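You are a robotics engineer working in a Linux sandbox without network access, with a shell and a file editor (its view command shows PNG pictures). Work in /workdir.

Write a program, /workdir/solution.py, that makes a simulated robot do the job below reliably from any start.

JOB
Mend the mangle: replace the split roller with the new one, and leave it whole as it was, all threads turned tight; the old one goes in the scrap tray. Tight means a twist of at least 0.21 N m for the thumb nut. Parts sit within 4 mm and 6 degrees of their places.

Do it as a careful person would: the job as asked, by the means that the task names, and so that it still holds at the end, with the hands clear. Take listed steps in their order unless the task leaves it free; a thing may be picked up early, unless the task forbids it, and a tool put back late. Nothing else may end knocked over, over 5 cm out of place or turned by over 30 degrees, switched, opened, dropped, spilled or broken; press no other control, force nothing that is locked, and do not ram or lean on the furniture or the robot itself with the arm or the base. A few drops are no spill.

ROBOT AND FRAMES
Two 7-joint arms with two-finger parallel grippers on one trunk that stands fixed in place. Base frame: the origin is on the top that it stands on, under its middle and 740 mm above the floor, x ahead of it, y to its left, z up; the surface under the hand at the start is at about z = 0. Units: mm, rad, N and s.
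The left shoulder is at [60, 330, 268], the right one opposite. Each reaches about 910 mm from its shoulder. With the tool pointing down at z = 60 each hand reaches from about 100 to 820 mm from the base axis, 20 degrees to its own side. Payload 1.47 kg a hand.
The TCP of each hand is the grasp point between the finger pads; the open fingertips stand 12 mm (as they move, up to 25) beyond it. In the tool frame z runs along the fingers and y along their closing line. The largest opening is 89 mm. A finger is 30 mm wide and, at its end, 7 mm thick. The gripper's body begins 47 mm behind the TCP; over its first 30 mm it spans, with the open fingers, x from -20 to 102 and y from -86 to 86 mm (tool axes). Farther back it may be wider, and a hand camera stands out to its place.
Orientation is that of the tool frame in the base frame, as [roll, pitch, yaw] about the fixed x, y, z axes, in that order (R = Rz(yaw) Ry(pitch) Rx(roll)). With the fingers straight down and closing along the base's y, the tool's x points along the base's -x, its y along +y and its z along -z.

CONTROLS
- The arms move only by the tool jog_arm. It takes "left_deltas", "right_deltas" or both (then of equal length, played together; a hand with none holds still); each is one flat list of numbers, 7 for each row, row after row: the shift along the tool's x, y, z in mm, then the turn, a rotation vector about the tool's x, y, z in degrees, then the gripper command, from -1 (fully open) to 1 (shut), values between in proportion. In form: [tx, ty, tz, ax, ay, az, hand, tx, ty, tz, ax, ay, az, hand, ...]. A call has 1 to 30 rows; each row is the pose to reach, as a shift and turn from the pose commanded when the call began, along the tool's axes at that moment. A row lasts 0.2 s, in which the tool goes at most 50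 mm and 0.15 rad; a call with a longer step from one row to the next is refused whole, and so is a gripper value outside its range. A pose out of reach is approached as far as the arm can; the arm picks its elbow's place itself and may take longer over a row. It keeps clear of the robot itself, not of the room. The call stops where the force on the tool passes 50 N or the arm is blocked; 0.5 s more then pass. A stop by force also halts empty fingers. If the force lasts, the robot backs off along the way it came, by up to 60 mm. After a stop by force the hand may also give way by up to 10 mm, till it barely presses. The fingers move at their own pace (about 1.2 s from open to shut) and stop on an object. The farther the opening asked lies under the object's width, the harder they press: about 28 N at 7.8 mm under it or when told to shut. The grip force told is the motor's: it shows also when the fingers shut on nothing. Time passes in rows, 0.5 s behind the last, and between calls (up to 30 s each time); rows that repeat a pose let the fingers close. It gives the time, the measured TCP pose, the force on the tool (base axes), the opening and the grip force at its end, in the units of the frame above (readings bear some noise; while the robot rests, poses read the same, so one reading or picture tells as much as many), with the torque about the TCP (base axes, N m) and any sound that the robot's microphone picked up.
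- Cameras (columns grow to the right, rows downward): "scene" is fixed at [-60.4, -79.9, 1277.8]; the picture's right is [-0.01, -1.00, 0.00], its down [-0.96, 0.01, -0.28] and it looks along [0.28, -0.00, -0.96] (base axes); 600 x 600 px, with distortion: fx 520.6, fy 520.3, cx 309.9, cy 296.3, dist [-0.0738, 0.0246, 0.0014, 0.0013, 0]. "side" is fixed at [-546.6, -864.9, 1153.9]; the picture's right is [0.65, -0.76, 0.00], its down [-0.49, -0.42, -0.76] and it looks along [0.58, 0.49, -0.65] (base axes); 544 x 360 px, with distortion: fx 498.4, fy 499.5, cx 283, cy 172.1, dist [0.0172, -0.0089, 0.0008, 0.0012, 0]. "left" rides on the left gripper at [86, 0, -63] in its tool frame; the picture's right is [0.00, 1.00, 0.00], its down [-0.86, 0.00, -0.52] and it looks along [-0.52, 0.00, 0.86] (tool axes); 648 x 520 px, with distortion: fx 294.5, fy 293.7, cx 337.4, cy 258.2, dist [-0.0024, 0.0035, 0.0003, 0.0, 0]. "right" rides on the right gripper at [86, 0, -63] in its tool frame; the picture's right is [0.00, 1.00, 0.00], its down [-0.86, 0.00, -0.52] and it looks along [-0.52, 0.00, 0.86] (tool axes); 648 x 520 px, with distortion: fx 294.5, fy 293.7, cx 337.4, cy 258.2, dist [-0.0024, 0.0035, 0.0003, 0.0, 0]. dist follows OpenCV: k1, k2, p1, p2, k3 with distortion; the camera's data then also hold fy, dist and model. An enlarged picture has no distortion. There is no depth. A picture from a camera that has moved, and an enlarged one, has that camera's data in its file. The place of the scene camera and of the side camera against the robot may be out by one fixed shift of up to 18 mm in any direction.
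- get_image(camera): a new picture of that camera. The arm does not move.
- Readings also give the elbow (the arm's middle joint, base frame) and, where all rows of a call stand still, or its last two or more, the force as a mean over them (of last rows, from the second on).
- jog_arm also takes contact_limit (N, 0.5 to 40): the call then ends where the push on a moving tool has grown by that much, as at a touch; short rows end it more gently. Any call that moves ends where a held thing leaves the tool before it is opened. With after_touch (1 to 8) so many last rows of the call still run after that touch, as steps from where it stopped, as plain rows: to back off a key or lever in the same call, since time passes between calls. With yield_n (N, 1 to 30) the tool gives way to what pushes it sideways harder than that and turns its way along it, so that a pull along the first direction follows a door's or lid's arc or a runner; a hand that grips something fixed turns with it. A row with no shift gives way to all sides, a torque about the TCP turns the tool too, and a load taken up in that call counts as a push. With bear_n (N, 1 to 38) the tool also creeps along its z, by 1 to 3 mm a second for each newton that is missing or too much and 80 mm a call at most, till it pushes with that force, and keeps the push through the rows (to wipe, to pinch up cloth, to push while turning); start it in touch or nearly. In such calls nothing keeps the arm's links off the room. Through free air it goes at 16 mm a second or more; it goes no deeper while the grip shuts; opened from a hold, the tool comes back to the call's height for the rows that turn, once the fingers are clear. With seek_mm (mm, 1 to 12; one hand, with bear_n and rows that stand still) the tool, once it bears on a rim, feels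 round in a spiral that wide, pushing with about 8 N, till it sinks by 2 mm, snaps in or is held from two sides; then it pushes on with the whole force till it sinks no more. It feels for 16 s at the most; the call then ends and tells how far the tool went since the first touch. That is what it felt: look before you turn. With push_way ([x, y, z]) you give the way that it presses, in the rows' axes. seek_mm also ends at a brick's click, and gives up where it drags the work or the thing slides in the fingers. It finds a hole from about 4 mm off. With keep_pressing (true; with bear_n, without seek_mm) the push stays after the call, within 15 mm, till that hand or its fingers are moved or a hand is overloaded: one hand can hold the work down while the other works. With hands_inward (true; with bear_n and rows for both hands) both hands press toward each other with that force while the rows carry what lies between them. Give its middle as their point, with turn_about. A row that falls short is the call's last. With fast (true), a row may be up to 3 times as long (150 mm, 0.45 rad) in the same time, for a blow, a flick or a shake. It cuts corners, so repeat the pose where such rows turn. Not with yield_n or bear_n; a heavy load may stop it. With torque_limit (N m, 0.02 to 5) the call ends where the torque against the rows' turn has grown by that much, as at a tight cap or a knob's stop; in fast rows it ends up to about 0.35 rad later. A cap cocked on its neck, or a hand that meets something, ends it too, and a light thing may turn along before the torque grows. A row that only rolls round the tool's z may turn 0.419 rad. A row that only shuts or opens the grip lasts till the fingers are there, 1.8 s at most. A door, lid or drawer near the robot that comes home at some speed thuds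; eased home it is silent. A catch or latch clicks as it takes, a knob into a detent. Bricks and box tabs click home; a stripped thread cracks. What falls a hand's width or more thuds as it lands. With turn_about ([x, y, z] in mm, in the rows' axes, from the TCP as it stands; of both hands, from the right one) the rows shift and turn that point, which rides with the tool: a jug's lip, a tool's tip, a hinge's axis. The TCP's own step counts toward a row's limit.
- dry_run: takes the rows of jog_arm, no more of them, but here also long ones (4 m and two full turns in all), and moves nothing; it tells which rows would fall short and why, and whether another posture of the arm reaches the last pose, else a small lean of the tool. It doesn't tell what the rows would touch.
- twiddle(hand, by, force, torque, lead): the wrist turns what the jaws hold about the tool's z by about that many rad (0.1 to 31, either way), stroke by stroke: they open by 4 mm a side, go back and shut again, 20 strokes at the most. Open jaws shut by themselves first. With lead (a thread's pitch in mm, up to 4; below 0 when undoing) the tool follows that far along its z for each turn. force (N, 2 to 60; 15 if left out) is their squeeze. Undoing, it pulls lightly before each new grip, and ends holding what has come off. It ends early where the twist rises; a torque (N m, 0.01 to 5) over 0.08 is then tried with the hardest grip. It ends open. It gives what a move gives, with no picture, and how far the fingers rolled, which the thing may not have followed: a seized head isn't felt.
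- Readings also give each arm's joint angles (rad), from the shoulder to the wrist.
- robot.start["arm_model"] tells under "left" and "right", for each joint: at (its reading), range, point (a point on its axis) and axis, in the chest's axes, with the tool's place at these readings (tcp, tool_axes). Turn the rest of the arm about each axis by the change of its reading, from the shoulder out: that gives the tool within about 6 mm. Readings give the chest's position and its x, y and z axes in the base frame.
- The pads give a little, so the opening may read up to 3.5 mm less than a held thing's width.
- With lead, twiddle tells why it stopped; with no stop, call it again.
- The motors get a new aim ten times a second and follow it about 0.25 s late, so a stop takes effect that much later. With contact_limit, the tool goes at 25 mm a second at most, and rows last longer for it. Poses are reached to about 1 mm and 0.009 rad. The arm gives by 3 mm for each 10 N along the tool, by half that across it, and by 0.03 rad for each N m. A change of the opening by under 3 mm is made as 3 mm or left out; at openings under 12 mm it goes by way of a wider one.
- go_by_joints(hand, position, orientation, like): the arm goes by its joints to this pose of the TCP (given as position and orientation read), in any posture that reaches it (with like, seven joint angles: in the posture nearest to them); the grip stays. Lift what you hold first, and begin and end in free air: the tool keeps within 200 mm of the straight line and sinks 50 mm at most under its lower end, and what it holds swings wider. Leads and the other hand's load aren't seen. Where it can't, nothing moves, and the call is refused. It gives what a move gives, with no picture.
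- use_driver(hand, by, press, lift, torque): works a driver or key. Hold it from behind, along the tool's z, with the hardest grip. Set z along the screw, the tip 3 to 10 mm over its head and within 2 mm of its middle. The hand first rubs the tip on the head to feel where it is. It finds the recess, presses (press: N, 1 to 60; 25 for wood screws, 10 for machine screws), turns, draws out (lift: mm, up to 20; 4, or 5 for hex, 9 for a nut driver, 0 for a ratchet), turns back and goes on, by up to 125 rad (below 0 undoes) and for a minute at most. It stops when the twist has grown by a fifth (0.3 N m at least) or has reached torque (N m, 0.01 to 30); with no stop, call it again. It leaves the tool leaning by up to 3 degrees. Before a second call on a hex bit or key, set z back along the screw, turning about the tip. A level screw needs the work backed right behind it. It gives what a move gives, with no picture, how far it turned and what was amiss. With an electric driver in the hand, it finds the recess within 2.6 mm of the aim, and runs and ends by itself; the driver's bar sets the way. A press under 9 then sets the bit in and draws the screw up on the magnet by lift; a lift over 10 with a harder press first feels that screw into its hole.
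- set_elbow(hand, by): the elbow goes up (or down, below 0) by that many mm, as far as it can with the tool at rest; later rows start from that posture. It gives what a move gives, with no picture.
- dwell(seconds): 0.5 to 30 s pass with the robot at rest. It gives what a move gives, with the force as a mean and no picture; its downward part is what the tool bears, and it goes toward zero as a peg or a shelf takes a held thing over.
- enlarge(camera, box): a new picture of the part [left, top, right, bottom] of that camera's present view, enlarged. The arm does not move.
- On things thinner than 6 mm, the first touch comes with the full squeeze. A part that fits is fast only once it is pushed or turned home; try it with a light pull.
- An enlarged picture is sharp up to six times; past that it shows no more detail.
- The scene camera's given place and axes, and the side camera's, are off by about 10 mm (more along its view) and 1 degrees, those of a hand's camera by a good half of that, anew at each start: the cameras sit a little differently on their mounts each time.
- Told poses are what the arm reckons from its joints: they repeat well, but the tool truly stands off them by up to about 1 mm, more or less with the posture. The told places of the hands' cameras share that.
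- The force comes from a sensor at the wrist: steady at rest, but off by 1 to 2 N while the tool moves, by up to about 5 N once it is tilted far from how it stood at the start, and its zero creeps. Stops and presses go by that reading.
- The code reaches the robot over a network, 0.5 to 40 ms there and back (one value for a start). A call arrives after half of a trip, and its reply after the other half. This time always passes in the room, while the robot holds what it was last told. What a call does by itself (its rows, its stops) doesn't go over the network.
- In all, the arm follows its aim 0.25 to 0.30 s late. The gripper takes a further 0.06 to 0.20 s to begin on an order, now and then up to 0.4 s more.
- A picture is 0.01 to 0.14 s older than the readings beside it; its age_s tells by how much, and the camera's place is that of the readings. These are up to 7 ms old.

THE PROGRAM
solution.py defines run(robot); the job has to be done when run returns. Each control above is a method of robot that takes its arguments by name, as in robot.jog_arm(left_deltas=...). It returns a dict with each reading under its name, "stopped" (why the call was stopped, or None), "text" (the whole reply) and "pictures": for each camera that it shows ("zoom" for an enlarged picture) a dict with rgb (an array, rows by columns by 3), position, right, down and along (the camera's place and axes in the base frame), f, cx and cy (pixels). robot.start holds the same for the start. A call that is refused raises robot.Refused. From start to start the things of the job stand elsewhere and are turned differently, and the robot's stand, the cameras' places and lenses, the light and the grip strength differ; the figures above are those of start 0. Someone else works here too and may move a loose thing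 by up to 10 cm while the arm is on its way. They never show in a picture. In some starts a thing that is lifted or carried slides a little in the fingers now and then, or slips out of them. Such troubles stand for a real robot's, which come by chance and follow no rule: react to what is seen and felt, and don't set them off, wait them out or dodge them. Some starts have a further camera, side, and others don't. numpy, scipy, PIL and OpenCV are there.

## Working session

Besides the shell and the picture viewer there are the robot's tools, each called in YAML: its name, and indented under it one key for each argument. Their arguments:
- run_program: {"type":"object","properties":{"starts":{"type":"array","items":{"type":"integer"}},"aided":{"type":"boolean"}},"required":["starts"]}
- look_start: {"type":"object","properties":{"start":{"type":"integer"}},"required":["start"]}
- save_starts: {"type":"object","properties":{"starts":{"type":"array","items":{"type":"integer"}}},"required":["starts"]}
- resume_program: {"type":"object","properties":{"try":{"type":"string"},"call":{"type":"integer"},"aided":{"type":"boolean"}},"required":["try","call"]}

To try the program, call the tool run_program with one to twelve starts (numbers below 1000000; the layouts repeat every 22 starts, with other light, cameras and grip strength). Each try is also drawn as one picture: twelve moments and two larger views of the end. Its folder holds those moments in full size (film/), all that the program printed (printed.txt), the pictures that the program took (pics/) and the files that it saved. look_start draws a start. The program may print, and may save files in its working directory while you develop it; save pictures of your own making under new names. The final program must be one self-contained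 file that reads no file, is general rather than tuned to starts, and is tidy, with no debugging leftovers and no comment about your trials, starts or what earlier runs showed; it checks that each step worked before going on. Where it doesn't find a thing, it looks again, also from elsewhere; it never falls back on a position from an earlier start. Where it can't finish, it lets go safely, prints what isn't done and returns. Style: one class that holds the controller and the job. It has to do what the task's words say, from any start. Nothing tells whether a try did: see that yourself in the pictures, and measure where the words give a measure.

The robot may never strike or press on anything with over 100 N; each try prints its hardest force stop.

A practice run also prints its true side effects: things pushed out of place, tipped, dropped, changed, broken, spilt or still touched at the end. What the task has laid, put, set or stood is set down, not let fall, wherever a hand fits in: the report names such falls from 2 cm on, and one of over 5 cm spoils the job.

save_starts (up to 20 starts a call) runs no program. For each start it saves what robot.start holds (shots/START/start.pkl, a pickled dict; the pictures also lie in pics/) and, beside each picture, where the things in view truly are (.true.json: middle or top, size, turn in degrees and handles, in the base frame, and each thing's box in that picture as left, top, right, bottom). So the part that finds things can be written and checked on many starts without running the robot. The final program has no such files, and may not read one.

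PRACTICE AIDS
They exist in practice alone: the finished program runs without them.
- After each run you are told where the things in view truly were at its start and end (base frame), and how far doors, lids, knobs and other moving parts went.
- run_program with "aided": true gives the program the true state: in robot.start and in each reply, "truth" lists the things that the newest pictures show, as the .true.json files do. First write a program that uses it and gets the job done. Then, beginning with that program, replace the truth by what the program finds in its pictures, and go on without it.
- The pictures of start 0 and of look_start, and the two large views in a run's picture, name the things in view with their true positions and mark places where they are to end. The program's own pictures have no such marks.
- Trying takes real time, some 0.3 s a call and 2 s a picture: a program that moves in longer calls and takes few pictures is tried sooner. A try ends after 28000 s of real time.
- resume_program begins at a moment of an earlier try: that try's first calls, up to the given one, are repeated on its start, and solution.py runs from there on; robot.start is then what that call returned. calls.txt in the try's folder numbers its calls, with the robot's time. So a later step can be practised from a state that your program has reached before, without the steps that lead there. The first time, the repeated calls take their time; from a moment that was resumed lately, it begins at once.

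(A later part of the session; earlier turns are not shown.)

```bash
                at_hand, at_arm = self.clearance(hand, angles, opening, ignore, planned=True)
                cost = (awkwardness(arm, angles) + crowding(at_hand - 0.5, 2) + crowding(at_arm, 25)).max(1)
                costs[wanting] = np.minimum(costs[wanting], cost)
        return costs

    def path_costs(self, hand, starts, paths, then, opening, ignore):
        """What it costs to drive each path and after it the poses then; also the joint angles at the paths' ends."""
        arm = self.arms[hand]
        angles, reached = follow(arm, starts, paths)
        costs = np.where(reached.all(1), 0.2 * np.array([len(path) for path in paths]), np.inf)
        going = np.flatnonzero(reached.all(1))
        if len(going):
            at_hand, at_arm = self.clearance(hand, angles[going], opening, laden=True)
            now_hand, now_arm = self.clearance(hand, self.angles(hand)[None], opening, laden=True)
            costs[going] += crowding(at_hand.min(1) - min(10, now_hand[0] - 3), 20) + crowding(at_arm.min(1) - min(0, now_arm[0] - 3), 25)
            costs[going] += awkwardness(arm, angles[going]).max(1) / 2 + awkwardness(arm, angles[going, -1])
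        going = np.flatnonzero(np.isfinite(costs))
        if len(going) and len(then):
            later, reached = follow(arm, angles[going, -1], [then] * len(going))
            at_arm = self.clearance(hand, later, opening, ignore)[1]
            costs[going] += np.where(reached.all(1), crowding(at_arm.min(1), 25) + awkwardness(arm, later).max(1), np.inf)
        return costs

    def go(self, hand, goal, then=(), ignore=None):
        """Take a hand to a pose, in a posture from which it can go on through the poses then. Tells if there is a way."""
        other = HANDS[1 - HANDS.index(hand)]
        if goal is not self.waiting_poses[hand]:
            self.step_aside(other)
        arm, start, part = self.arms[hand], self.tool(hand), self.load(hand)
        opening = part.kind.width if part else self.openings[hand]
        then = [pose for a, b in zip([goal, *then], then) for pose in straight(a, b, 35)]
        paths = routes(arm, start, goal)
        costs = self.path_costs(hand, self.angles(hand), paths, then, opening, ignore)
        if costs.min() > 0.2 * len(paths[costs.argmin()]) + 3 and self.go_round(hand, goal, then, opening, ignore, costs.min()):
            return True
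        if np.isfinite(costs.min()):
            self.drive(hand, [*paths[costs.argmin()], goal])
        return bool(np.isfinite(costs.min()))

    def go_round(self, hand, goal, then, opening, ignore, to_beat):
        """Change the arm's posture by its joints high over the table and go on from there, if that costs less."""
        arm, start = self.arms[hand], self.tool(hand)
        height = 440 if self.load(hand) else 370

        def over(pose):
            offset = pose[:2, 3] - arm.shoulder[:2]
            offset *= np.clip(np.linalg.norm(offset), 220, 520) / np.linalg.norm(offset)
            return upright(*arm.shoulder[:2] + offset, max(height, pose[2, 3]), 0) @ shift(*-pose[:3, 3]) @ pose

        ups, downs = (min(routes(arm, a, b), key=lambda path: self.ease(path, a, b)) for a, b in ((start, over(start)), (over(goal), goal)))
        rise = self.path_costs(hand, self.angles(hand), [ups], (), opening, None)[0]
        before = follow(arm, self.angles(hand), [ups])[0][0, -1]
        likes = np.array([postures(arm, [over(goal)], swivel)[0][0] for swivel in SWIVELS])
        costs = self.path_costs(hand, likes, [[over(goal), *downs]] * len(likes), then, opening, ignore) + 0.2 * len(ups) + 4
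        at_hand, at_arm = self.clearance(hand, np.linspace(before, likes, 16), opening, laden=True)
        costs += crowding(at_hand.min(0) - 20, 30) + crowding(np.maximum(at_arm.min(0), 1), 25) / 2
        if not (np.isfinite(rise) and costs.min() < to_beat):
            return False
        self.drive(hand, ups)
        try:
            self.accept(self.robot.go_by_joints(hand=hand, position=over(goal)[:3, 3].tolist(), like=likes[costs.argmin()].tolist(),
                                                orientation=Rotation.from_matrix(goal[:3, :3]).as_euler("xyz").tolist()))
        except self.robot.Refused as refusal:
            raise RuntimeError(f"the {hand} arm can't change its posture: {refusal}") from refusal
        if gap(self.tool(hand), over(goal))[0] > 9:
            raise RuntimeError(f"the {hand} arm was stopped as it changed its posture")
        self.drive(hand, [*downs, goal])
        return True

    @staticmethod
    def ease(path, start, goal):
        return len(path)

    def step_aside(self, hand):
        """Take a hand out to its own side, clear of the other one's work."""
        if hand not in self.waiting:
            if not self.go(hand, self.waiting_poses[hand]):
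                raise RuntimeError(f"the {hand} arm finds no way aside")
            self.waiting[hand] = True

    def start_cost(self, hand, goal):
        """About the seconds that a hand needs to get to a pose, with those for the other one to step aside."""
        others_busy = any(other not in self.waiting for other in HANDS if other != hand)
        shunned = sum(30 for who, pose in self.shunned if who == hand and gap(pose, goal)[0] < 40 and gap(pose, goal)[1] < 0.2)
        return travel_time(self.tool(hand), goal) + 4 * others_busy + shunned

    # ------------------------------------------------------------------------------------- looking

    def view(self, hand):
        """The hand camera's picture in the last reply, with what of the robot may be in it."""
        view = view_of(self.reply["pictures"][hand])
        view.hand, view.pose, view.colours = hand, view.told @ self.mounts[hand], colour_masks(view)
        view.covers = [(finger_shape(np.clip(self.reply[hand + "_width"], 0, 89)), self.tool(hand))]
        own, (centres, radii) = arm_balls(self.arms[hand], self.angles(hand), np.zeros((0, 4))), self.fixed_balls(hand)
        view.balls = Record(centres=np.r_[own.centres[own.links < 4], centres], radii=np.r_[own.radii[own.links < 4], radii])
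        return view

    def look(self, hand):
        for _ in range(2):
            before = self.tool(hand)
            self.accept(self.robot.get_image(camera=hand))
            if gap(before, self.tool(hand))[0] < 0.45:
                break
        return self.view(hand)

    def look_at(self, target, hands, earlier=(), height=370):
        """A view of a point from a handy place, from another side than the earlier views; None if there is none."""
        choices = []
        for hand in hands:
            poses = [viewpoint(target, yaw, height) for yaw in np.arange(12) * 30 * DEG]
            for pose, cost in zip(poses, self.handiness(hand, [[pose] for pose in poses], self.openings[hand])):
                alike = sum(max(0.0, pose[:3, 1] @ view.pose[:3, 0] + 0.3) for view in earlier)
                choices.append((cost + self.start_cost(hand, pose) + 8 * alike, hand, pose))
        for cost, hand, pose in sorted(choices, key=lambda choice: choice[0])[:4]:
            if np.isfinite(cost) and self.go(hand, pose):
                return self.look(hand)
        return None

    def shapes_but(self, thing):
        """The shape that is fitted for a thing, and the other things as (shape, pose)."""
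        own = [part for part in self.things if thing is self.frame and part.seated and (part.kind is BAR or not part.refitted)]
        others = [(other.kind.form, other.pose) for other in self.things
                  if other.pose is not None and other is not thing and not any(other is part for part in own)]
        return joined([(thing.kind.form, np.eye(4)), *((part.kind.form, part.seat) for part in own)]), others

    def put_mangle(self, pose):
        self.frame.pose = pose
        for part in self.things:
            if part.seated:
                part.pose = pose @ part.seat

    def find(self, thing, views, radius=None):
        """Look for a thing in views, all over the table or within a radius of its last place. Tells if it was found."""
        kind, (form, others) = thing.kind, self.shapes_but(thing)
        covering = [(other, pose) for other, pose in others if other is not TRAY.form and other is not REST.form]
        masks = [unhidden(view, covering) for view in views]
        grid, allowed = self.grid, self.table(views)
        if radius:
            steps = np.arange(-radius, radius + 1, 6 if is_long(kind) else 3)
            grid = grid_of(thing.pose[0, 3] + steps, thing.pose[1, 3] + steps)
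            allowed = np.ones(grid.shape[:2], bool)
        lying = shift(z=getattr(kind, "stand", 0) + 8 * (kind is ROLLER))
        guesses = [pose @ turn(z=yaw) for _, pose in likely_poses(views, masks, kind, form, lying, grid, allowed)
                   for yaw in ((0, math.pi) if kind is BLOCK else (0,))]
        spread = [8, 8, 1.5, 0.005, 0.005, 0.06] if is_long(kind) else [3, 3, 1, 0.005, 0.005, 0.25 * (kind is not NUT) + 0.001]
        if kind is ROLLER:
            spread = [8, 6, 6, 0.001, 0.05, 0.06]
        elif kind in (FRAME, LEAFLET):
            spread = [15, 15, 6, 0.012, 0.012, 0.08]
        best = None
        for guess in [thing.pose] * bool(radius) + guesses:
            def worth(view):
                return len(visible_edges(view, form, guess, others).index) / np.linalg.norm(view.pose[:3, 3] - guess[:3, 3])

            fit = fit_pose(sorted(views, key=worth)[-1 if kind is FRAME else -2:], form, guess, spread, guess, others)
            fit.merit = fit.share * min(1.0, fit.count / 60)
            if best is None or fit.merit > best.merit + 0.03:
                best = fit
        if best is None or best.merit < (0.35 if kind is LEAFLET else 0.55):
            return False
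        pose = best.pose
        if kind.repeat == math.pi and thing.pose is not None and pose[:3, 0] @ thing.pose[:3, 0] < 0:
            pose = pose @ turn(z=math.pi)
        if thing is self.frame:
            self.doubt[[12, 13, 17], [12, 13, 17]] += np.square([8, 8, 0.03])
            self.put_mangle(upright(*pose[:2, 3], 0, heading(pose)))
        else:
            thing.pose = pose
        return True

    def table(self, views):
        """The cells of the grid within the outline of the table, as far as it has been seen."""
        bare = self.bare | self.bare_in(views)
        outline = np.zeros(bare.shape, np.uint8)
        if bare.any():
            cv2.fillConvexPoly(outline, cv2.convexHull(cv2.findNonZero(bare.astype(np.uint8))), 1)
        return outline > 0

    def bare_in(self, views):
        hits = colour_counts(views, [unhidden(view, ()) for view in views], "table", self.grid)[1]
        return cv2.morphologyEx((hits > 0).astype(np.uint8), cv2.MORPH_OPEN, np.ones((7, 7))) > 0

    def seek(self, thing, views):
        """Find a thing in the views, or else from other sides of its last place and from all over the table."""
        if views and self.find(thing, views):
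            return
        views = list(views)
        for _ in range(0 if thing.pose is None else 3):
            view = self.look_at(thing.pose[:3, 3] * (1, 1, 0), HANDS, views, 340)
            views += [view] * (view is not None)
            if view and self.find(thing, views, 260):
                return
        for target in ((420, 0), (330, -380), (330, 380), (150, 0), (750, 0), (100, -560), (100, 560)):
            view = self.look_at((*target, 0), HANDS, views[-1:], 430)
            views += [view] * (view is not None)
            if view and self.find(thing, views):
                return
        raise RuntimeError(f"the {thing.name} isn't to be seen")

    def measure_mangle(self, view):
        """Where a view shows the mangle, or None. The fit also corrects the mount of the view's camera."""
        first = 6 * HANDS.index(view.hand)
        for searched in (False, True):
            if searched and not self.find(self.frame, [view], 160):
                return None
            pivot = self.frame.pose @ shift(z=180)
            lever, slopes = adjoint(inverse(pivot) @ view.pose), np.zeros((6, 18))
            slopes[:, first:first + 6], slopes[:, 12:] = -lever, np.eye(6)
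            noise = lever @ np.diag(np.square([0.35] * 3 + [0.0012] * 3)) @ lever.T
            spread = np.sqrt(np.diag(slopes @ self.doubt @ slopes.T + noise)) + [2.5, 2.5, 0.5, 0.002, 0.002, 0.006]
            form, others = self.shapes_but(self.frame)
            fit = fit_pose([view], form, self.frame.pose, spread, pivot, others)
            if fit.share > (0.5 if searched else 0.62) and fit.count > 50:
                break
        else:
            return None
        miss = six_of(inverse(pivot) @ fit.pose @ shift(z=180))
        noise += np.linalg.inv(0.1 * fit.information + np.diag((3 * spread) ** -2.0))
        self.doubt[[12, 13, 17], [12, 13, 17]] += np.square([0.1, 0.1, 0.0005])
        if miss @ np.linalg.solve(slopes @ self.doubt @ slopes.T + noise, miss) > 30:
            self.doubt[[12, 13, 17], [12, 13, 17]] += np.square([8, 8, 0.03])
        gain = self.doubt @ slopes.T @ np.linalg.inv(slopes @ self.doubt @ slopes.T + noise)
        change, seen = gain @ miss, inverse(view.pose) @ fit.pose
        self.doubt -= gain @ slopes @ self.doubt
        for hand, six in zip(HANDS, (change[:6], change[6:12])):
            self.mounts[hand] = self.mounts[hand] @ pose_of(six)
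        self.put_mangle(pivot @ pose_of(change[12:]) @ shift(z=-180))
        view.pose = view.told @ self.mounts[view.hand]
        return view.pose @ seen

    def measure(self, thing, view):
        """Where a view shows a thing that isn't held. If it doesn't, the thing is sought and None is given."""
        if thing is self.frame or thing.seated:
            seen = self.measure_mangle(view)
            if seen is not None:
                return seen @ thing.seat if thing.seated else seen
        elif self.find(thing, [view], 150):
            return thing.pose
        self.seek(self.frame if thing.seated else thing, [])
        return None

    def measure_load(self, part, view):
        """Find how a part lies in the fingers now."""
        tool, others = self.tool(part.hand), self.shapes_but(part)[1]
        pivot = tool @ shift(z=part.kind.depth)
        fits = [fit_pose([view], part.kind.form, tool @ part.held, spread, pivot, others)
                for spread in ([1.5, 0.6, 1.5, 0.008, 0.015, 0.006], [6, 0.6, 6, 0.008, 0.2, 0.006])]
        fit = fits[int(fits[1].share > fits[0].share + 0.08)]
        if fit.share < 0.5:
            raise RuntimeError(f"the {part.name} doesn't lie in the fingers as it should")
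        part.pose, part.held = fit.pose, inverse(tool) @ fit.pose

    def survey(self):
        """Find the things, calibrate both hand cameras on the mangle and map the bare table."""
        views = [self.view(hand) for hand in HANDS]
        for hand in sorted(HANDS, key=lambda hand: -abs(self.tool(hand)[1, 3])):
            self.step_aside(hand)
        views += [self.look(hand) for hand in HANDS]
        self.seek(self.frame, views)
        for hand in HANDS[::-1] if self.frame.pose[1, 3] > 0 else HANDS:
            tried, good = [], 0
            while good < 3:
                view = self.look_at(moved(self.frame.pose, (0, 0, 150)), [hand], tried) if len(tried) < 7 else None
                if view is None:
                    raise RuntimeError(f"the {hand} camera can't be calibrated on the mangle")
                tried.append(view)
                good += self.measure_mangle(view) is not None
            views += tried
        for view in views:
            view.pose = view.told @ self.mounts[view.hand]
        self.bare = self.bare_in(views)
        self.find(self.leaflet, views)
        self.seek(self.tray, views)
        self.seek(self.new, views)
        self.rest.pose = upright(*self.new.pose[:2, 3], 0, heading(self.new.pose))
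        self.find(self.rest, views, 200)

    # ------------------------------------------------------------------------------ taking and putting

    def free_places(self, part, hand):
        """Poses in which a part can stand on the table with room round it, with their costs, the best first."""
        free = self.bare.astype(np.uint8)
        origin = self.grid[0, 0, :2]
        for thing in self.things:
            if thing.pose is not None and thing is not part and not thing.seated:
                corners = moved(thing.pose, list(itertools.product(*np.c_[thing.kind.boxes[:, 0].min(0), thing.kind.boxes[:, 1].max(0)])))
                outline = cv2.convexHull(np.rint((corners[:, :2] - origin) / 6).astype(np.int32))
                cv2.fillConvexPoly(free, outline, 0)
                cv2.polylines(free, [outline], True, 0, 13 if corners[:, 2].max() > 100 else 1)
        room = cv2.distanceTransform(free, cv2.DIST_L2, 5) * 6
        spots = self.grid[::4, ::4][room[::4, ::4] > 45]
        spine = np.linspace(-120, 120, 7) if is_long(part.kind) else np.zeros(1)
        reach = np.linalg.norm(spots[:, :2] - self.arms[hand].shoulder[:2], axis=1)
        far = np.linalg.norm(spots[:, :2] - moved(self.frame.pose, part.seat[:3, 3])[:2], axis=1)
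        base = far / 110 + np.maximum(reach - 540, 0) / 15 + np.maximum(260 - reach, 0) / 15
        places = []
        for yaw in heading(self.frame.pose) + np.arange(12) * 30 * DEG:
            cells = np.rint((spots[:, None, :2] + np.outer(spine, (math.cos(yaw), math.sin(yaw))) - origin) / 6).astype(int)
            cells = np.clip(cells, 0, np.array(room.shape[::-1]) - 1)
            costs = base + 2 * crowding(room[cells[..., 1], cells[..., 0]].min(1) - 30 - part.kind.width / 2, 45)
            for _ in range(4):
                if len(costs) and np.isfinite(costs.min()):
                    spot = spots[costs.argmin()]
                    places.append((upright(*spot[:2], part.kind.stand, yaw), costs.min()))
                    costs = np.where(np.linalg.norm(spots - spot, axis=1) < 90, np.inf, costs)
        return places

    def endings(self, part, place, hand, grip, start):
        """Where a hand can put a part that it holds with a grip, as (cost, part's pose, height to hover at), best first."""
        kind = part.kind
        if place is None:
            ends = self.free_places(part, hand)
        else:
            seat = place.pose @ (part.seat if place is self.frame else TRAY_SEAT)
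            ends = [(pose, 0.0) for pose in same_seats(kind, seat)]
        if not ends:
            return []
        hover = 60 if place is None else 130 if place is self.tray else hover_height(kind) - part.seat[2, 3]
        chains = [[raised(pose @ grip, by) for by in (0, 25, hover)] for pose, _ in ends]
        costs = self.handiness(hand, chains, kind.width + 12, part)
        found = [(cost + extra + travel_time(start, chain[-1]), pose, hover)
                 for cost, chain, (pose, extra) in zip(costs, chains, ends) if np.isfinite(cost)]
        return sorted(found, key=lambda ending: ending[0])

    def turning_cost(self, part, hand):
        """About the seconds that a hand loses in changing its grip while it turns a nut."""
        grip = grips_of(NUT, False)[0][0]
        chains = [[pose @ grip] for pose in same_seats(NUT, self.frame.pose @ part.seat)]
        return 150 / (np.isfinite(self.handiness(hand, chains, NUT.width + 10, part)).sum() + 0.1)

    def takings(self, part, place):
        """The ways to take a part, best first. Those that can't bring it to the place in one go have to put it down."""
        kind, found = part.kind, []
        for tilted in (False, True):
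            for hand in HANDS:
                options = [(index, pose, grip, cost + extra) for index, (grip, cost) in enumerate(grips_of(kind, tilted))
                           for pose, extra in same_poses(kind, part.pose, tilted)]
                lift = hover_height(kind) - part.seat[2, 3] if part.seated else 60
                chains = [[backed(pose @ grip, 80), backed(pose @ grip, 25), pose @ grip, raised(pose @ grip, lift)]
                          for _, pose, grip, _ in options]
                costs = self.handiness(hand, chains, kind.width + 12, part) + [option[3] for option in options]
                if kind is NUT and (part.seated or place is self.frame):
                    costs += self.turning_cost(part, hand)
                onward = {}
                for number in np.argsort(costs)[:24 if kind is NUT else 16]:
                    (index, pose, grip, _), chain = options[number], chains[number]
                    if np.isfinite(costs[number]):
                        if index not in onward:
                            ends = self.endings(part, place, hand, grip, chain[-1])
                            onward[index] = (ends[0][0], True) if ends else (40, False)
                        cost = costs[number] + self.start_cost(hand, chain[0]) + onward[index][0]
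                        found.append(Record(cost=cost, hand=hand, grip=inverse(part.pose) @ pose @ grip, held=inverse(grip),
                                            chain=chain, lift=lift, direct=onward[index][1]))
            if any(taking.direct and taking.cost < 40 for taking in found):
                break
        return sorted(found, key=lambda taking: taking.cost)

    def approach(self, part, place):
        """Bring a hand over a part and look at it. Gives the way to take it, and the tool's pose for that."""
        for _ in range(4):
            for taking in self.takings(part, place)[:6]:
                hand, chain = taking.hand, taking.chain
                self.openings[hand] = part.kind.width + 12
                peeks = [chain[0] @ shift(x=60 - part.kind.along)] * (is_long(part.kind) and not part.seated)
                if any(self.go(hand, start, chain, part) for start in (*peeks, chain[0])):
                    break
            else:
                raise RuntimeError(f"no hand gets to the {part.name}")
            planned, seen = part.pose, self.measure(part, self.look(hand))
            if seen is not None and gap(planned, seen)[0] < 15 and gap(planned, seen)[1] < 0.2:
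                tool = seen @ taking.grip
                if self.in_reach(hand, self.rows_to(hand, [backed(tool, 30), tool, raised(tool, taking.lift)])):
                    return taking, tool
                self.shunned.append((hand, chain[0]))
        raise RuntimeError(f"the {part.name} isn't where a hand can take it")

    def take(self, part, place):
        """Grip a part and lift it clear. Tells whether it can go to the place with that grip."""
        taking, tool = self.approach(part, place)
        hand, kind = taking.hand, part.kind
        over = backed(tool, kind.depth + 14 + kind.boxes[:, 1, 2].max() - kind.pinch)
        self.drive(hand, [*straight(self.tool(hand), backed(tool, 70)), *straight(backed(tool, 70), over)])
        self.settle(hand, over, 1.2)
        if self.drive(hand, straight(over, tool, 5), contact_limit=5):
            raise RuntimeError(f"the fingers met something on their way to the {part.name}")
        self.settle(hand, tool, 0.7)
        free = self.force(hand)
        self.grip(hand, 0)
        if not -4.5 < self.reply[hand + "_width"] - kind.width < 2.5:
            raise RuntimeError(f"the fingers missed the {part.name}")
        part.hand, part.held = hand, taking.held
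        if part.seated:
            self.give_way(hand, free)
            if kind is NUT:
                self.unscrew(part, free)
            self.draw_out(part, free)
        else:
            self.drive(hand, straight(self.tool(hand), raised(self.tool(hand), taking.lift), 20))
        return taking.direct

    def draw_out(self, part, free):
        """Lift a part out of the mangle, gently while it is guided."""
        hand, kind = part.hand, part.kind
        part.seated = False
        part.pose = self.tool(hand) @ part.held
        for _ in range(4):
            clear = raised(self.tool(hand), kind.entry + 3 - part.pose[2, 3])
            if not self.drive(hand, straight(self.tool(hand), clear, 5), contact_limit=kind.weight + 8):
                self.drive(hand, straight(clear, raised(clear, hover_height(kind) - kind.entry), 25))
                return
            push = (self.force(hand) - free) * (1, 1, 0)
            self.drive(hand, [shift(*0.17 * push - UP) @ self.tool(hand)])
        raise RuntimeError(f"the {part.name} sticks in the mangle")

    def carry(self, part, place):
        """Bring a held part near its place and look at both. Gives the part's pose there, as the picture shows it."""
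        hand = part.hand
        for _ in range(4):
            grip = inverse(part.held)
            for _, end, hover in self.endings(part, place, hand, grip, self.tool(hand))[:8]:
                chain = [raised(end @ grip, hover), end @ grip]
                peeks = [shift(*chain[0][:3, :2] @ (35, side * 75) * (1, 1, 0)) @ chain[0] for side in (1, -1)]
                peeks = sorted(peeks, key=lambda pose: travel_time(self.tool(hand), pose)) if place and is_long(part.kind) else chain[:1]
                if any(self.go(hand, start, chain, part) for start in peeks):
                    break
            else:
                raise RuntimeError(f"the {hand} hand finds no way with the {part.name}")
            view = self.look(hand)
            self.measure_load(part, view)
            if place is not None:
                planned, seen = place.pose, self.measure_beside(place, view)
                self.measure_load(part, view)
                if seen is None or gap(planned, seen)[0] > 15 or gap(planned, seen)[1] > 0.1:
                    continue
                end = seen @ inverse(planned) @ end
            if gap(grip, inverse(part.held))[1] < 0.1:
                return end, hover
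        raise RuntimeError(f"the {part.name} can't be aimed at its place")

    def measure_beside(self, place, view):
        """Where a view past a held part shows the mangle or the tray, or None; then it is looked for once more."""
        seen = self.measure_mangle(view) if place is self.frame else place.pose if self.find(place, [view], 150) else None
        if seen is None:
            view = self.look_at(place.pose[:3, 3], [view.hand], [view], 400)
            if view is None or not self.find(place, [view], 260):
                raise RuntimeError(f"the {place.name} isn't to be seen")
        return seen

    def let_go(self, part):
        """Open the fingers and draw them back."""
        hand, part.hand = part.hand, None
        self.grip(hand, part.kind.width + 12)
        tool = self.tool(hand)
        self.drive(hand, [backed(tool, 12), *straight(backed(tool, 12), backed(tool, 80), 35), backed(tool, 80)])
        return hand

    def set_down(self, part, place):
        """Set a held part down on the table or in the tray."""
        hand = part.hand
        end, hover = self.carry(part, place)
        goal = end @ inverse(part.held)
        low = raised(goal, 36 if place else 14)
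        self.drive(hand, [*straight(self.tool(hand), raised(goal, hover)), *straight(raised(goal, hover), low, 30)])
        self.settle(hand, low, 1.0)
        height = self.lower(hand, goal, 6)
        if height is None or height > 3.5:
            self.drive(hand, straight(self.tool(hand), raised(goal, hover), 25))
            self.bare &= np.linalg.norm(self.grid - end[:3, 3] * (1, 1, 0), axis=2) > (0 if place else 40)
            raise RuntimeError(f"the {part.name} found no even ground")
        self.let_go(part)
        part.pose = upright(*part.pose[:2, 3], end[2, 3], heading(part.pose))
        if place is self.tray:
            view = self.look(hand)
            if self.measure(part, view) is not None and (np.abs(moved(inverse(place.pose), part.pose[:3, 3])) > (22, 34, 34)).any():
                raise RuntimeError(f"the {part.name} doesn't lie in the tray")

    def refit(self, part):
        """Put a held part into its seat in the mangle, and look whether it sits."""
        hand, kind = part.hand, part.kind
        for _ in range(3):
            end, hover = self.carry(part, self.frame)
            proud = THREAD_LENGTH * (kind is NUT)
            goal = raised(end @ inverse(part.held), proud)
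            above = raised(goal, hover - proud)
            self.drive(hand, [*straight(self.tool(hand), above), above])
            if self.feel_in(part, goal, kind.entry - proud - part.seat[2, 3]):
                break
            self.draw_out(part, self.force(hand))
        else:
            raise RuntimeError(f"the {part.name} won't go into its seat")
        part.seated = part.refitted = True
        if kind is NUT:
            self.screw_on(part)
        self.let_go(part)
        self.put_mangle(self.frame.pose)
        self.check_seat(part, self.look(hand))

    def feel_in(self, part, goal, depth):
        """Lower a part into a seat of some depth. Where it catches, follow the push, or else try round about."""
        hand, kind = part.hand, part.kind
        self.drive(hand, straight(self.tool(hand), raised(goal, depth + 3), 20))
        self.settle(hand, raised(goal, depth + 3), 0.4 * kind.play)
        free, aim = self.force(hand), goal
        rings = ((1.3 * kind.play * ring, 2 * math.pi * (index + ring / 2) / count)
                 for ring, count in ((1, 6), (2, 10)) for index in range(count))
        for _ in range(14):
            height = self.lower(hand, aim)
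            if height is None:
                height = self.lower(hand, aim, 4.5)
            if height is None or height < 1.6:
                return height is not None
            push = (self.force(hand) - free) * (1, 1, 0)
            if np.linalg.norm(push) > 1.3:
                aim = shift(*(self.tool(hand)[:3, 3] - aim[:3, 3]) * (1, 1, 0) + push * (0.17 + 0.2 / np.linalg.norm(push))) @ aim
            elif height > depth - 3:
                radius, angle = next(rings)
                aim = shift(radius * math.cos(angle), radius * math.sin(angle)) @ goal
            else:
                return False
            self.drive(hand, [raised(self.tool(hand), 1.5)])
            self.settle(hand, raised(aim, height + 1.5), 0.4 * kind.play)
        return False

    def check_seat(self, part, view):
        seat = self.measure(part, view)
        if seat is not None:
            fit = fit_pose([view], part.kind.form, seat, [2, 2, 3, 0.02, 0.02, 0.02], seat, self.shapes_but(part)[1])
            distance, angle = gap(seat, fit.pose)
            if fit.share > 0.6 and (distance > 3.6 or angle > 5 * DEG):
                raise RuntimeError(f"the {part.name} doesn't sit in its place")

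    # ---------------------------------------------------------------------------------------- nuts

    def swing(self, part):
        """How far the hand that holds a nut can roll either way from where it is."""
        hand, arm, limits = part.hand, self.arms[part.hand], []
        for way in (-1, 1):
            rolls = way * 0.2 * np.arange(1, 30)
            angles, reached = follow(arm, self.angles(hand), [[self.tool(hand) @ turn(z=roll) for roll in rolls]])
            at_hand, at_arm = self.clearance(hand, angles, NUT.width + 10, part)
            count = int(np.cumprod(reached & (at_hand > 0) & (at_arm > 0)).sum())
            while count and not self.in_reach(hand, [[0, 0, 0, 0, 0, roll, NUT.width + 10] for roll in rolls[:count]]):
                count = max(0, count - 2)
            limits.append(rolls[count - 1] if count else 0.0)
        if limits[1] - limits[0] < 0.7:
            raise RuntimeError(f"the {hand} hand has no room to turn the {part.name}")
        excess = max(0.0, limits[1] - limits[0] - 5.8)
        return limits[0] * (1 - excess / (excess + 5.8)), limits[1] * (1 - excess / (excess + 5.8))

    def stroke(self, hand, back, forth, sink=0.0, **limit):
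        """Let go of a nut and roll back, if back isn't 0; then grip it and roll forth, sinking along its thread."""
        def shares(roll):
            count = math.ceil(abs(roll) / 0.417)
            return np.arange(1, count + 1) / max(count, 1)

        rows = [[0, 0, 0, 0, 0, back * share, NUT.width + 10] for share in (0, *shares(back))] if back else []
        rows += [[0, 0, sink * share, 0, 0, back + forth * share, 0] for share in (0, *shares(forth))]
        return self.jog(hand, rows, **limit)

    def unscrew(self, part, free):
        """Turn a gripped nut off its thread."""
        hand = part.hand
        low, high = self.swing(part)
        roll = min(high, math.pi / 2) if high > min(-low, 1.0) else max(low, -math.pi / 2)
        self.stroke(hand, roll, 0)
        self.give_way(hand, free)
        turns = 0.0
        while turns < THREAD_LENGTH / THREAD_PITCH + 3:
            angle = min(high - low, 2 * math.pi * max(0.4, THREAD_LENGTH / THREAD_PITCH + 0.2 - turns))
            self.stroke(hand, high - roll, -angle, -angle / (2 * math.pi) * THREAD_PITCH * (turns < THREAD_LENGTH / THREAD_PITCH))
            roll, turns = high - angle, turns + angle / (2 * math.pi)
            if turns > THREAD_LENGTH / THREAD_PITCH:
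                height = self.tool(hand)[2, 3]
                if not self.jog(hand, [[0, 0, -by, 0, 0, 0, 0] for by in (1, 2, 3, 4)], contact_limit=5):
                    return
                self.jog(hand, [[0, 0, self.tool(hand)[2, 3] - height + 1, 0, 0, 0, 0]])
        raise RuntimeError(f"the {part.name} won't come off its thread")

    def screw_on(self, part):
        """Turn a nut that stands on the start of its thread down, and tighten it."""
        hand = part.hand
        low, high = self.swing(part)
        start, slack = self.tool(hand), self.reply[hand + "_ft_torque"][2]
        back, angle, turns = 0.0, high, 0.0
        while not self.stroke(hand, back, angle, angle / (2 * math.pi) * THREAD_PITCH * (turns < THREAD_LENGTH / THREAD_PITCH),
                              torque_limit=0.1):
            turns += angle / (2 * math.pi)
            back, angle = low - high, high - low
            if turns > THREAD_LENGTH / THREAD_PITCH + 4:
                raise RuntimeError(f"the {part.name} turns without coming tight")
        for _ in range(6):
            twist = abs(self.reply[hand + "_ft_torque"][2] - slack)
            if twist > TIGHT_TWIST - 0.025:
                return
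            if self.reply[hand + "_width"] > NUT.width + 2 or not self.in_reach(hand, [[0, 0, 0, 0, 0, 0.5, 0]]):
                self.stroke(hand, -0.6, 0)
            else:
                self.jog(hand, [[0, 0, 0, 0, 0, roll, 0] for roll in 0.04 * np.arange(1, 13)], torque_limit=max(0.02, TIGHT_TWIST - twist))
        raise RuntimeError(f"the {part.name} isn't tight")

    # ----------------------------------------------------------------------------------------- job

    def back_off(self, part):
        """After a step that failed: leave a seated part where it is, and lift an empty hand clear."""
        if part.hand and part.seated:
            self.let_go(part)
        for hand in HANDS:
            if hand not in self.waiting and not self.load(hand):
                self.grip(hand, max(self.openings[hand], part.kind.width + 12))
                self.drive(hand, straight(self.tool(hand), backed(self.tool(hand), 50), 25))

    def bring(self, part, place):
        """Bring a part into the mangle, into the tray or, with no place, onto the table."""
        for _ in range(7):
            try:
                direct = part.hand is None and self.take(part, place)
                if direct and place is self.frame:
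                    self.refit(part)
                else:
                    self.set_down(part, place if direct else None)
                if direct or place is None:
                    return
            except RuntimeError as snag:
                print(f"Trying again: {snag}.")
                self.back_off(part)
        raise RuntimeError(f"the {part.name} couldn't be brought to its place")

    def mend(self):
        steps = [(part, None, "take off the " + part.name) for part in self.stack]
        steps += [(self.old, self.tray, "scrap the split roller"), (self.new, self.frame, "put in the new roller")]
        steps += [(part, self.frame, "put back the " + part.name) for part in self.stack[::-1]]
        try:
            self.survey()
            while steps:
                self.bring(*steps[0][:2])
                print(f"Done: {steps.pop(0)[2]}.")
        except (RuntimeError, self.robot.Refused) as snag:
            print(f"Stopped: {snag}. Not done: {', '.join(step[2] for step in steps)}.")
        self.finish()

    def finish(self):
        for hand in HANDS:
            self.step_aside(hand)


def run(robot):
    Mender(robot).mend()
E
sed -i 's/^MAST_CAPSULES = /SWIVELS = (0.0, 0.7, -0.7, 1.3, -1.3)\nMAST_CAPSULES = /' src/40_arms.py
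cat > dev/build.py <<'E'
import glob,sys
s=''.join(open(f).read().rstrip('\n')+'\n\n\n' for f in sorted(glob.glob('/workdir/src/*.py'))).rstrip('\n')+'\n'
open('/workdir/dev/plain.py','w').write(s)
for f in sys.argv[1:]: s+='\n\n'+open(f'/workdir/dev/{f}.py').read()
open('/workdir/solution.py','w').write(s)
E
```

```text
(no output)
```

```bash
cd /workdir; ls; ls src dev; wc -l src/*.py; cat dev/build.py
```

```text
dev
pics
runs
shots
solution.py
src
start0
summ.py
dev:
base.py
build.py
dims.pkl
fitdims.py
kin0.py
models0.py
mont.py
reach.py
t1.py
t2.py
t3.py
t4.py
util.py

src:
00_head.py
10_solids.py
20_things.py
30_vision.py
35_search.py
40_arms.py
50_grips.py
60_mender.py
   99 src/00_head.py
   79 src/10_solids.py
   85 src/20_things.py
  163 src/30_vision.py
   81 src/35_search.py
  169 src/40_arms.py
   55 src/50_grips.py
  812 src/60_mender.py
 1543 total
import glob,sys
s=''.join(open(f).read().rstrip('\n')+'\n\n\n' for f in sorted(glob.glob('/workdir/src/*.py'))).rstrip('\n')+'\n'
open('/workdir/dev/plain.py','w').write(s)
for f in sys.argv[1:]: s+='\n\n'+open(f'/workdir/dev/{f}.py').read()
open('/workdir/solution.py','w').write(s)
```

```bash
cd /workdir; cat src/00_head.py src/10_solids.py src/20_things.py
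```

```text
"""Mend the mangle: strip it from the top, change the split roller, build it up again.

Lengths are in mm and angles in rad. Poses are 4 x 4 matrices in the robot's base frame. Parts are found
by fitting their shapes to the edges in the hand cameras' pictures; the arms' ways are tried on a model
of the robot and the table before they are driven.
"""
import itertools
import math
from types import SimpleNamespace as Record

import cv2
import numpy as np
from scipy.optimize import least_squares
from scipy.spatial import ConvexHull
from scipy.spatial.transform import Rotation

DEG = math.pi / 180
HANDS = ("left", "right")
UP = np.array([0.0, 0.0, 1.0])


# ---------------------------------------------------------------------------------------------- poses

def shift(x=0.0, y=0.0, z=0.0):
    pose = np.eye(4)
    pose[:3, 3] = x, y, z
    return pose


def turn(x=0.0, y=0.0, z=0.0):
    """Pose of a rotation vector."""
    pose = np.eye(4)
    pose[:3, :3] = cv2.Rodrigues(np.array([x, y, z], float))[0]
    return pose


def inverse(pose):
    back = np.eye(4)
    back[:3, :3] = pose[:3, :3].T
    back[:3, 3] = -pose[:3, :3].T @ pose[:3, 3]
    return back


def pose_of(six):
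    return shift(*six[:3]) @ turn(*six[3:])


def six_of(pose):
    return np.concatenate([pose[:3, 3], Rotation.from_matrix(pose[:3, :3]).as_rotvec()])


def moved(pose, points):
    return np.asarray(points, float) @ pose[:3, :3].T + pose[:3, 3]


def raised(pose, by):
    return shift(z=by) @ pose


def heading(pose):
    return math.atan2(pose[1, 0], pose[0, 0])


def wrapped(angle):
    return (angle + math.pi) % (2 * math.pi) - math.pi


def upright(x, y, z, yaw):
    return shift(x, y, z) @ turn(z=yaw)


def hanging(x, y, z, yaw):
    """Tool pose with the fingers straight down and the camera's side towards the heading yaw."""
    return upright(x, y, z, yaw) @ turn(x=math.pi)


def gap(a, b):
    """Distance and angle between two poses."""
    six = six_of(inverse(a) @ b)
    return np.linalg.norm(six[:3]), np.linalg.norm(six[3:])


def straight(start, goal, step=45.0):
    """Poses along the straight way from start to goal, each within one row of the one before."""
    six = six_of(inverse(start) @ goal)
    count = max(1, math.ceil(np.linalg.norm(six[:3]) / step), math.ceil(np.linalg.norm(six[3:]) / 0.14))
    return [start @ pose_of(six * (index + 1) / count) for index in range(count)]


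def adjoint(pose):
    """Carries a small shift and turn from a pose's own axes into the axes that the pose is given in."""
    rotation = pose[:3, :3]
    return np.block([[rotation, cross_matrix(pose[:3, 3]) @ rotation], [np.zeros((3, 3)), rotation]])


def cross_matrix(v):
    return np.array([[0, -v[2], v[1]], [v[2], 0, -v[0]], [-v[1], v[0], 0]])


# --------------------------------------------------------------------------------------------- shapes

def solid(points, colour="any"):
    """Convex body with its face planes, and its edges with the normals of the faces beside them."""
    points = np.asarray(points, float)
    hull = ConvexHull(points)
    edges = []
    for face, neighbours in enumerate(hull.neighbors):
        for corner, other in enumerate(neighbours):
            normals = hull.equations[[face, other], :3]
            if face < other and normals[0] @ normals[1] < 0.99999:
                edges.append((points[np.delete(hull.simplices[face], corner)], normals))
    corners = points[hull.vertices]
    middle = (corners.min(0) + corners.max(0)) / 2
    return Record(corners=corners, planes=np.unique(hull.equations.round(6), axis=0), edges=edges, middle=middle,
                  radius=np.linalg.norm(corners - middle, axis=1).max(), colour=colour)


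def box(xs, ys, zs, colour="any", ease=0.0):
    """Box between two values of each coordinate, its edges rounded with the radius ease."""
    corners = np.array(list(itertools.product(xs, ys, zs)), float)
    if ease:
        outward = np.sign(corners - corners.mean(0))
        bulges = np.r_[np.eye(3), (1 - np.eye(3)) / math.sqrt(2)]
        corners = ((corners - ease * outward)[:, None] + ease * outward[:, None] * bulges).reshape(-1, 3)
    return solid(corners, colour)


def rod(radius, ends, colour="any", axis=2, at=(0, 0), sides=36):
    """Cylinder along a coordinate axis; at holds its other two coordinates."""
    ring = [(at[0] + radius * math.cos(a), at[1] + radius * math.sin(a)) for a in np.arange(sides) * 2 * math.pi / sides]
    return solid([(*point[:axis], end, *point[axis:]) for point in ring for end in ends], colour)


def depth_in(body, points):
    """How far points lie inside a convex body; below 0 outside."""
    return -(points @ body.planes[:, :3].T + body.planes[:, 3]).max(1)


def shape(solids, spacing, bores=()):
    """A thing made of convex bodies, with points along its edges. A bore (x, y, z, radius) adds the rim of a hole
    in a top face."""
    marks = []
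    for body in solids:
        found = []
        for (a, b), normals in body.edges:
            length = np.linalg.norm(b - a)
            count = round(length / spacing + 0.3)
            for share in (np.arange(count) + 0.5) / count:
                found.append([a + share * (b - a), (b - a) / length, *normals])
        found = np.array(found)
        for other in solids:
            if other is not body:
                found = found[depth_in(other, found[:, 0]) < -0.05]
        marks.append(found)
    for x, y, z, radius in bores:
        marks.append([[(x + radius * math.cos(a), y + radius * math.sin(a), z), (-math.sin(a), math.cos(a), 0), UP, UP]
                      for a in np.arange(16) * math.pi / 8])
    marks = np.concatenate(marks)
    bend = (marks[:, 2] * marks[:, 3]).sum(1)
    return Record(solids=solids, points=marks[:, 0], tangents=marks[:, 1], normals=marks[:, 2:],
                  sharp=(bend < 0.5) | (bend > 0.99999), corners=np.concatenate([body.corners for body in solids]))


def joined(things):
    """One shape made of several, given as (shape, pose)."""
    solids = []
    for form, pose in things:
        for body in form.solids:
            normals = body.planes[:, :3] @ pose[:3, :3].T
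            solids.append(Record(planes=np.c_[normals, body.planes[:, 3] - normals @ pose[:3, 3]], radius=body.radius,
                                 middle=moved(pose, body.middle), corners=moved(pose, body.corners), colour=body.colour))
    return Record(solids=solids, corners=np.concatenate([body.corners for body in solids]),
                  points=np.concatenate([moved(pose, form.points) for form, pose in things]),
                  tangents=np.concatenate([form.tangents @ pose[:3, :3].T for form, pose in things]),
                  normals=np.concatenate([form.normals @ pose[:3, :3].T for form, pose in things]),
                  sharp=np.concatenate([form.sharp for form, _ in things]))


def frame_shape():
    """The mangle's frame with the crank roller: x runs along the rollers, the origin lies on the table."""
    solids = [box((-140, 140), (-70, 70), (0, 12), "blue", ease=2.5), rod(22, (-99.7, 99.7), None, axis=0, at=(0, 85)),
              solid([(x, y, z) for x in (-112, 112) for y, z in ((-42, 39), (42, 39), (0, 56))], None)]
    for end in (1, -1):
        faces = (112 * end, 128 * end)
        solids.append(rod(2.95, (202, 234), None, at=(120 * end, 20 * end), sides=16))
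        solids.append(solid([(x, y, z) for x in faces for y, z in ((-60, 12), (60, 12), (-42, 79), (42, 79))], "blue"))
        for side in (1, -1):
            cheek = [(x, side * y, z) for x in faces for y in (7, 33.5) for z in (110, 199)]
            top = [(x, side * y, 202) for x in (112.4 * end, 127.6 * end) for y in (8.8, 30)]
            haunch = [(x, side * y, z) for x in faces for y, z in ((7, 79), (42, 79), (33.5, 110), (7, 110))]
            solids += [solid(cheek + top, "blue"), solid(haunch, "blue")]
    return shape(solids, 4)


def spring_shape():
    stations = [0, 11, 28, 45, 62, 80, 104, 128]
    solids = [box((-11, 11), (-7.5, 7.5), (7.4, 22.5), ease=0.5)]
    for end, (inner, outer) in itertools.product((1, -1), zip(stations[1:], stations[2:])):
        thickness = 3 * (1 + (outer <= 80) + (outer <= 45))
        solids.append(solid([(end * x, y, 12.5 * max(0, 1 - (x / 104) ** 2) + z)
                             for x in (inner, outer) for y in (-5.9, 5.9) for z in (0, thickness)]))
    return shape(solids, 2.5)


def finger_shape(opening):
    """What the fingers hide from the hand's camera, in the tool's frame."""
    half, tip = opening / 2, fingertip(opening)
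    joints = ((16.5, -0.7, 8.5, -30, 1), (17, -0.7, 15, -62, -20), (20, -4, 30, -85, -48))
    fingers = [box((-x, x), (side * (half + inner), side * (half + outer)), (tip + back, tip + front))
               for x, inner, outer, back, front in joints for side in (1, -1)]
    return Record(solids=[*fingers, box((-20, 20), (-50, 50), (-60, -46))])


def fingertip(opening):
    """How far the fingertips stand beyond the TCP."""
    return math.sqrt(55 ** 2 - (opening / 2 - 9) ** 2) - 30


def kind_of(form, levels, repeat=math.pi, extra=(), **facts):
    """A kind of thing. It is looked for in slices at the levels, and looks the same after a turn by repeat.
    The boxes round its bodies, and the extra ones, are what the arms keep clear of."""
    boxes = np.array([(body.corners.min(0), body.corners.max(0)) for body in (*form.solids, *extra)])
    return Record(form=form, levels=levels, repeat=repeat, boxes=boxes, **facts)


# A part is gripped at its width, at the height pinch over its origin, which then lies depth beyond the TCP. The
# camera's side of the hand points to one of its headings. It enters the mangle with its origin at the height entry.
FRAME = kind_of(frame_shape(), (6, 150, 210), extra=[box((-205, 205), (-20, 20), (15, 105))])
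NUT = kind_of(shape([rod(14.9, (5, 17)), rod(8.2, (0, 5))], 2, bores=[(0, 0, 17, 2.7)]), (11,), repeat=0,
              width=30, weight=0.6, pinch=11, depth=17, headings=(0,), along=0, stand=0, entry=234, play=0.5)
BAR = kind_of(shape([box((-104, 104), (-18, 18), (0, 16), "wood", ease=1.75),
                     *(box((101.1 * end, 139 * end), (-33, 33), (0, 16), "wood") for end in (1, -1))],
                    3, bores=[(120, 20, 16, 3.55), (-120, -20, 16, 3.55)]), (8,),
              width=36, weight=1.6, pinch=8, depth=19, headings=(0, math.pi), along=32, stand=0, entry=234, play=0.6)
SPRING = kind_of(spring_shape(), (2, 8, 14),
                 width=15, weight=1.35, pinch=15, depth=16, headings=(0, math.pi), along=0, stand=0, entry=202, play=1.2)
BLOCK = kind_of(shape([box((-9.1, 9.1), (-5.8, 5.8), (0, 43.8), ease=0.5), box((-14.4, -9.1), (-14.9, 14.9), (20, 44), ease=0.5),
                       box((9.1, 14.6), (-14.9, 14.9), (20, 52), ease=0.5)], 1.5), (10, 35), repeat=2 * math.pi,
                width=29, weight=1.3, pinch=38, depth=18, headings=(math.pi / 2, -math.pi / 2), along=0, stand=0,
                entry=202, play=1.2)
ROLLER = kind_of(shape([rod(22, (-99.7, 99.7), "pale", axis=0), rod(15.8, (-109.5, 109.5), None, axis=0),
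                        rod(6.1, (-136, 136), None, axis=0, sides=16)], 4), (0,),
                 width=44, weight=6.0, pinch=0, depth=12, headings=(0, math.pi), along=0, stand=22, entry=208, play=2.2)
TRAY = kind_of(shape([box((-155, 155), (-55, 55), (0, 4), "pale"),
                      *(box((-155, 155), (52 * side, 55 * side), (4, 30)) for side in (1, -1)),
                      *(box((152 * end, 155 * end), (-52, 52), (4, 30)) for end in (1, -1))], 5), (3,))
REST = kind_of(shape([box((-130, 130), (-30, 30), (0, 8), "wood"),
                      *(box((114 * end, 126 * end), (-20, 20), (8, 37), "wood") for end in (1, -1))], 5), (6,))
LEAFLET = kind_of(shape([solid([(x, y + thick, z) for x in (-210, 210) for y, z in ((-96, 0), (84, 265)) for thick in (0, 12)],
                               "pale")], 8), (25, 130, 240), repeat=2 * math.pi)
LEAFLET.boxes = np.array([((-215, 0.68 * z - 102, 0), (215, 102, z + 45)) for z in range(0, 265, 45)])

STACK = (("first thumb nut", NUT, upright(120, 20, 218, 0)),
         ("second thumb nut", NUT, upright(-120, -20, 218, math.pi)),
         ("top bar", BAR, shift(z=202)),
         ("leaf spring", SPRING, shift(z=178)),
         ("first bearing block", BLOCK, shift(120, 0, 134)),
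         ("second bearing block", BLOCK, upright(-120, 0, 134, math.pi)))
ROLLER_SEAT = shift(z=128.6)
TRAY_SEAT = shift(z=26)
THREAD_LENGTH, THREAD_PITCH, TIGHT_TWIST = 6.0, 1.0, 0.30
```

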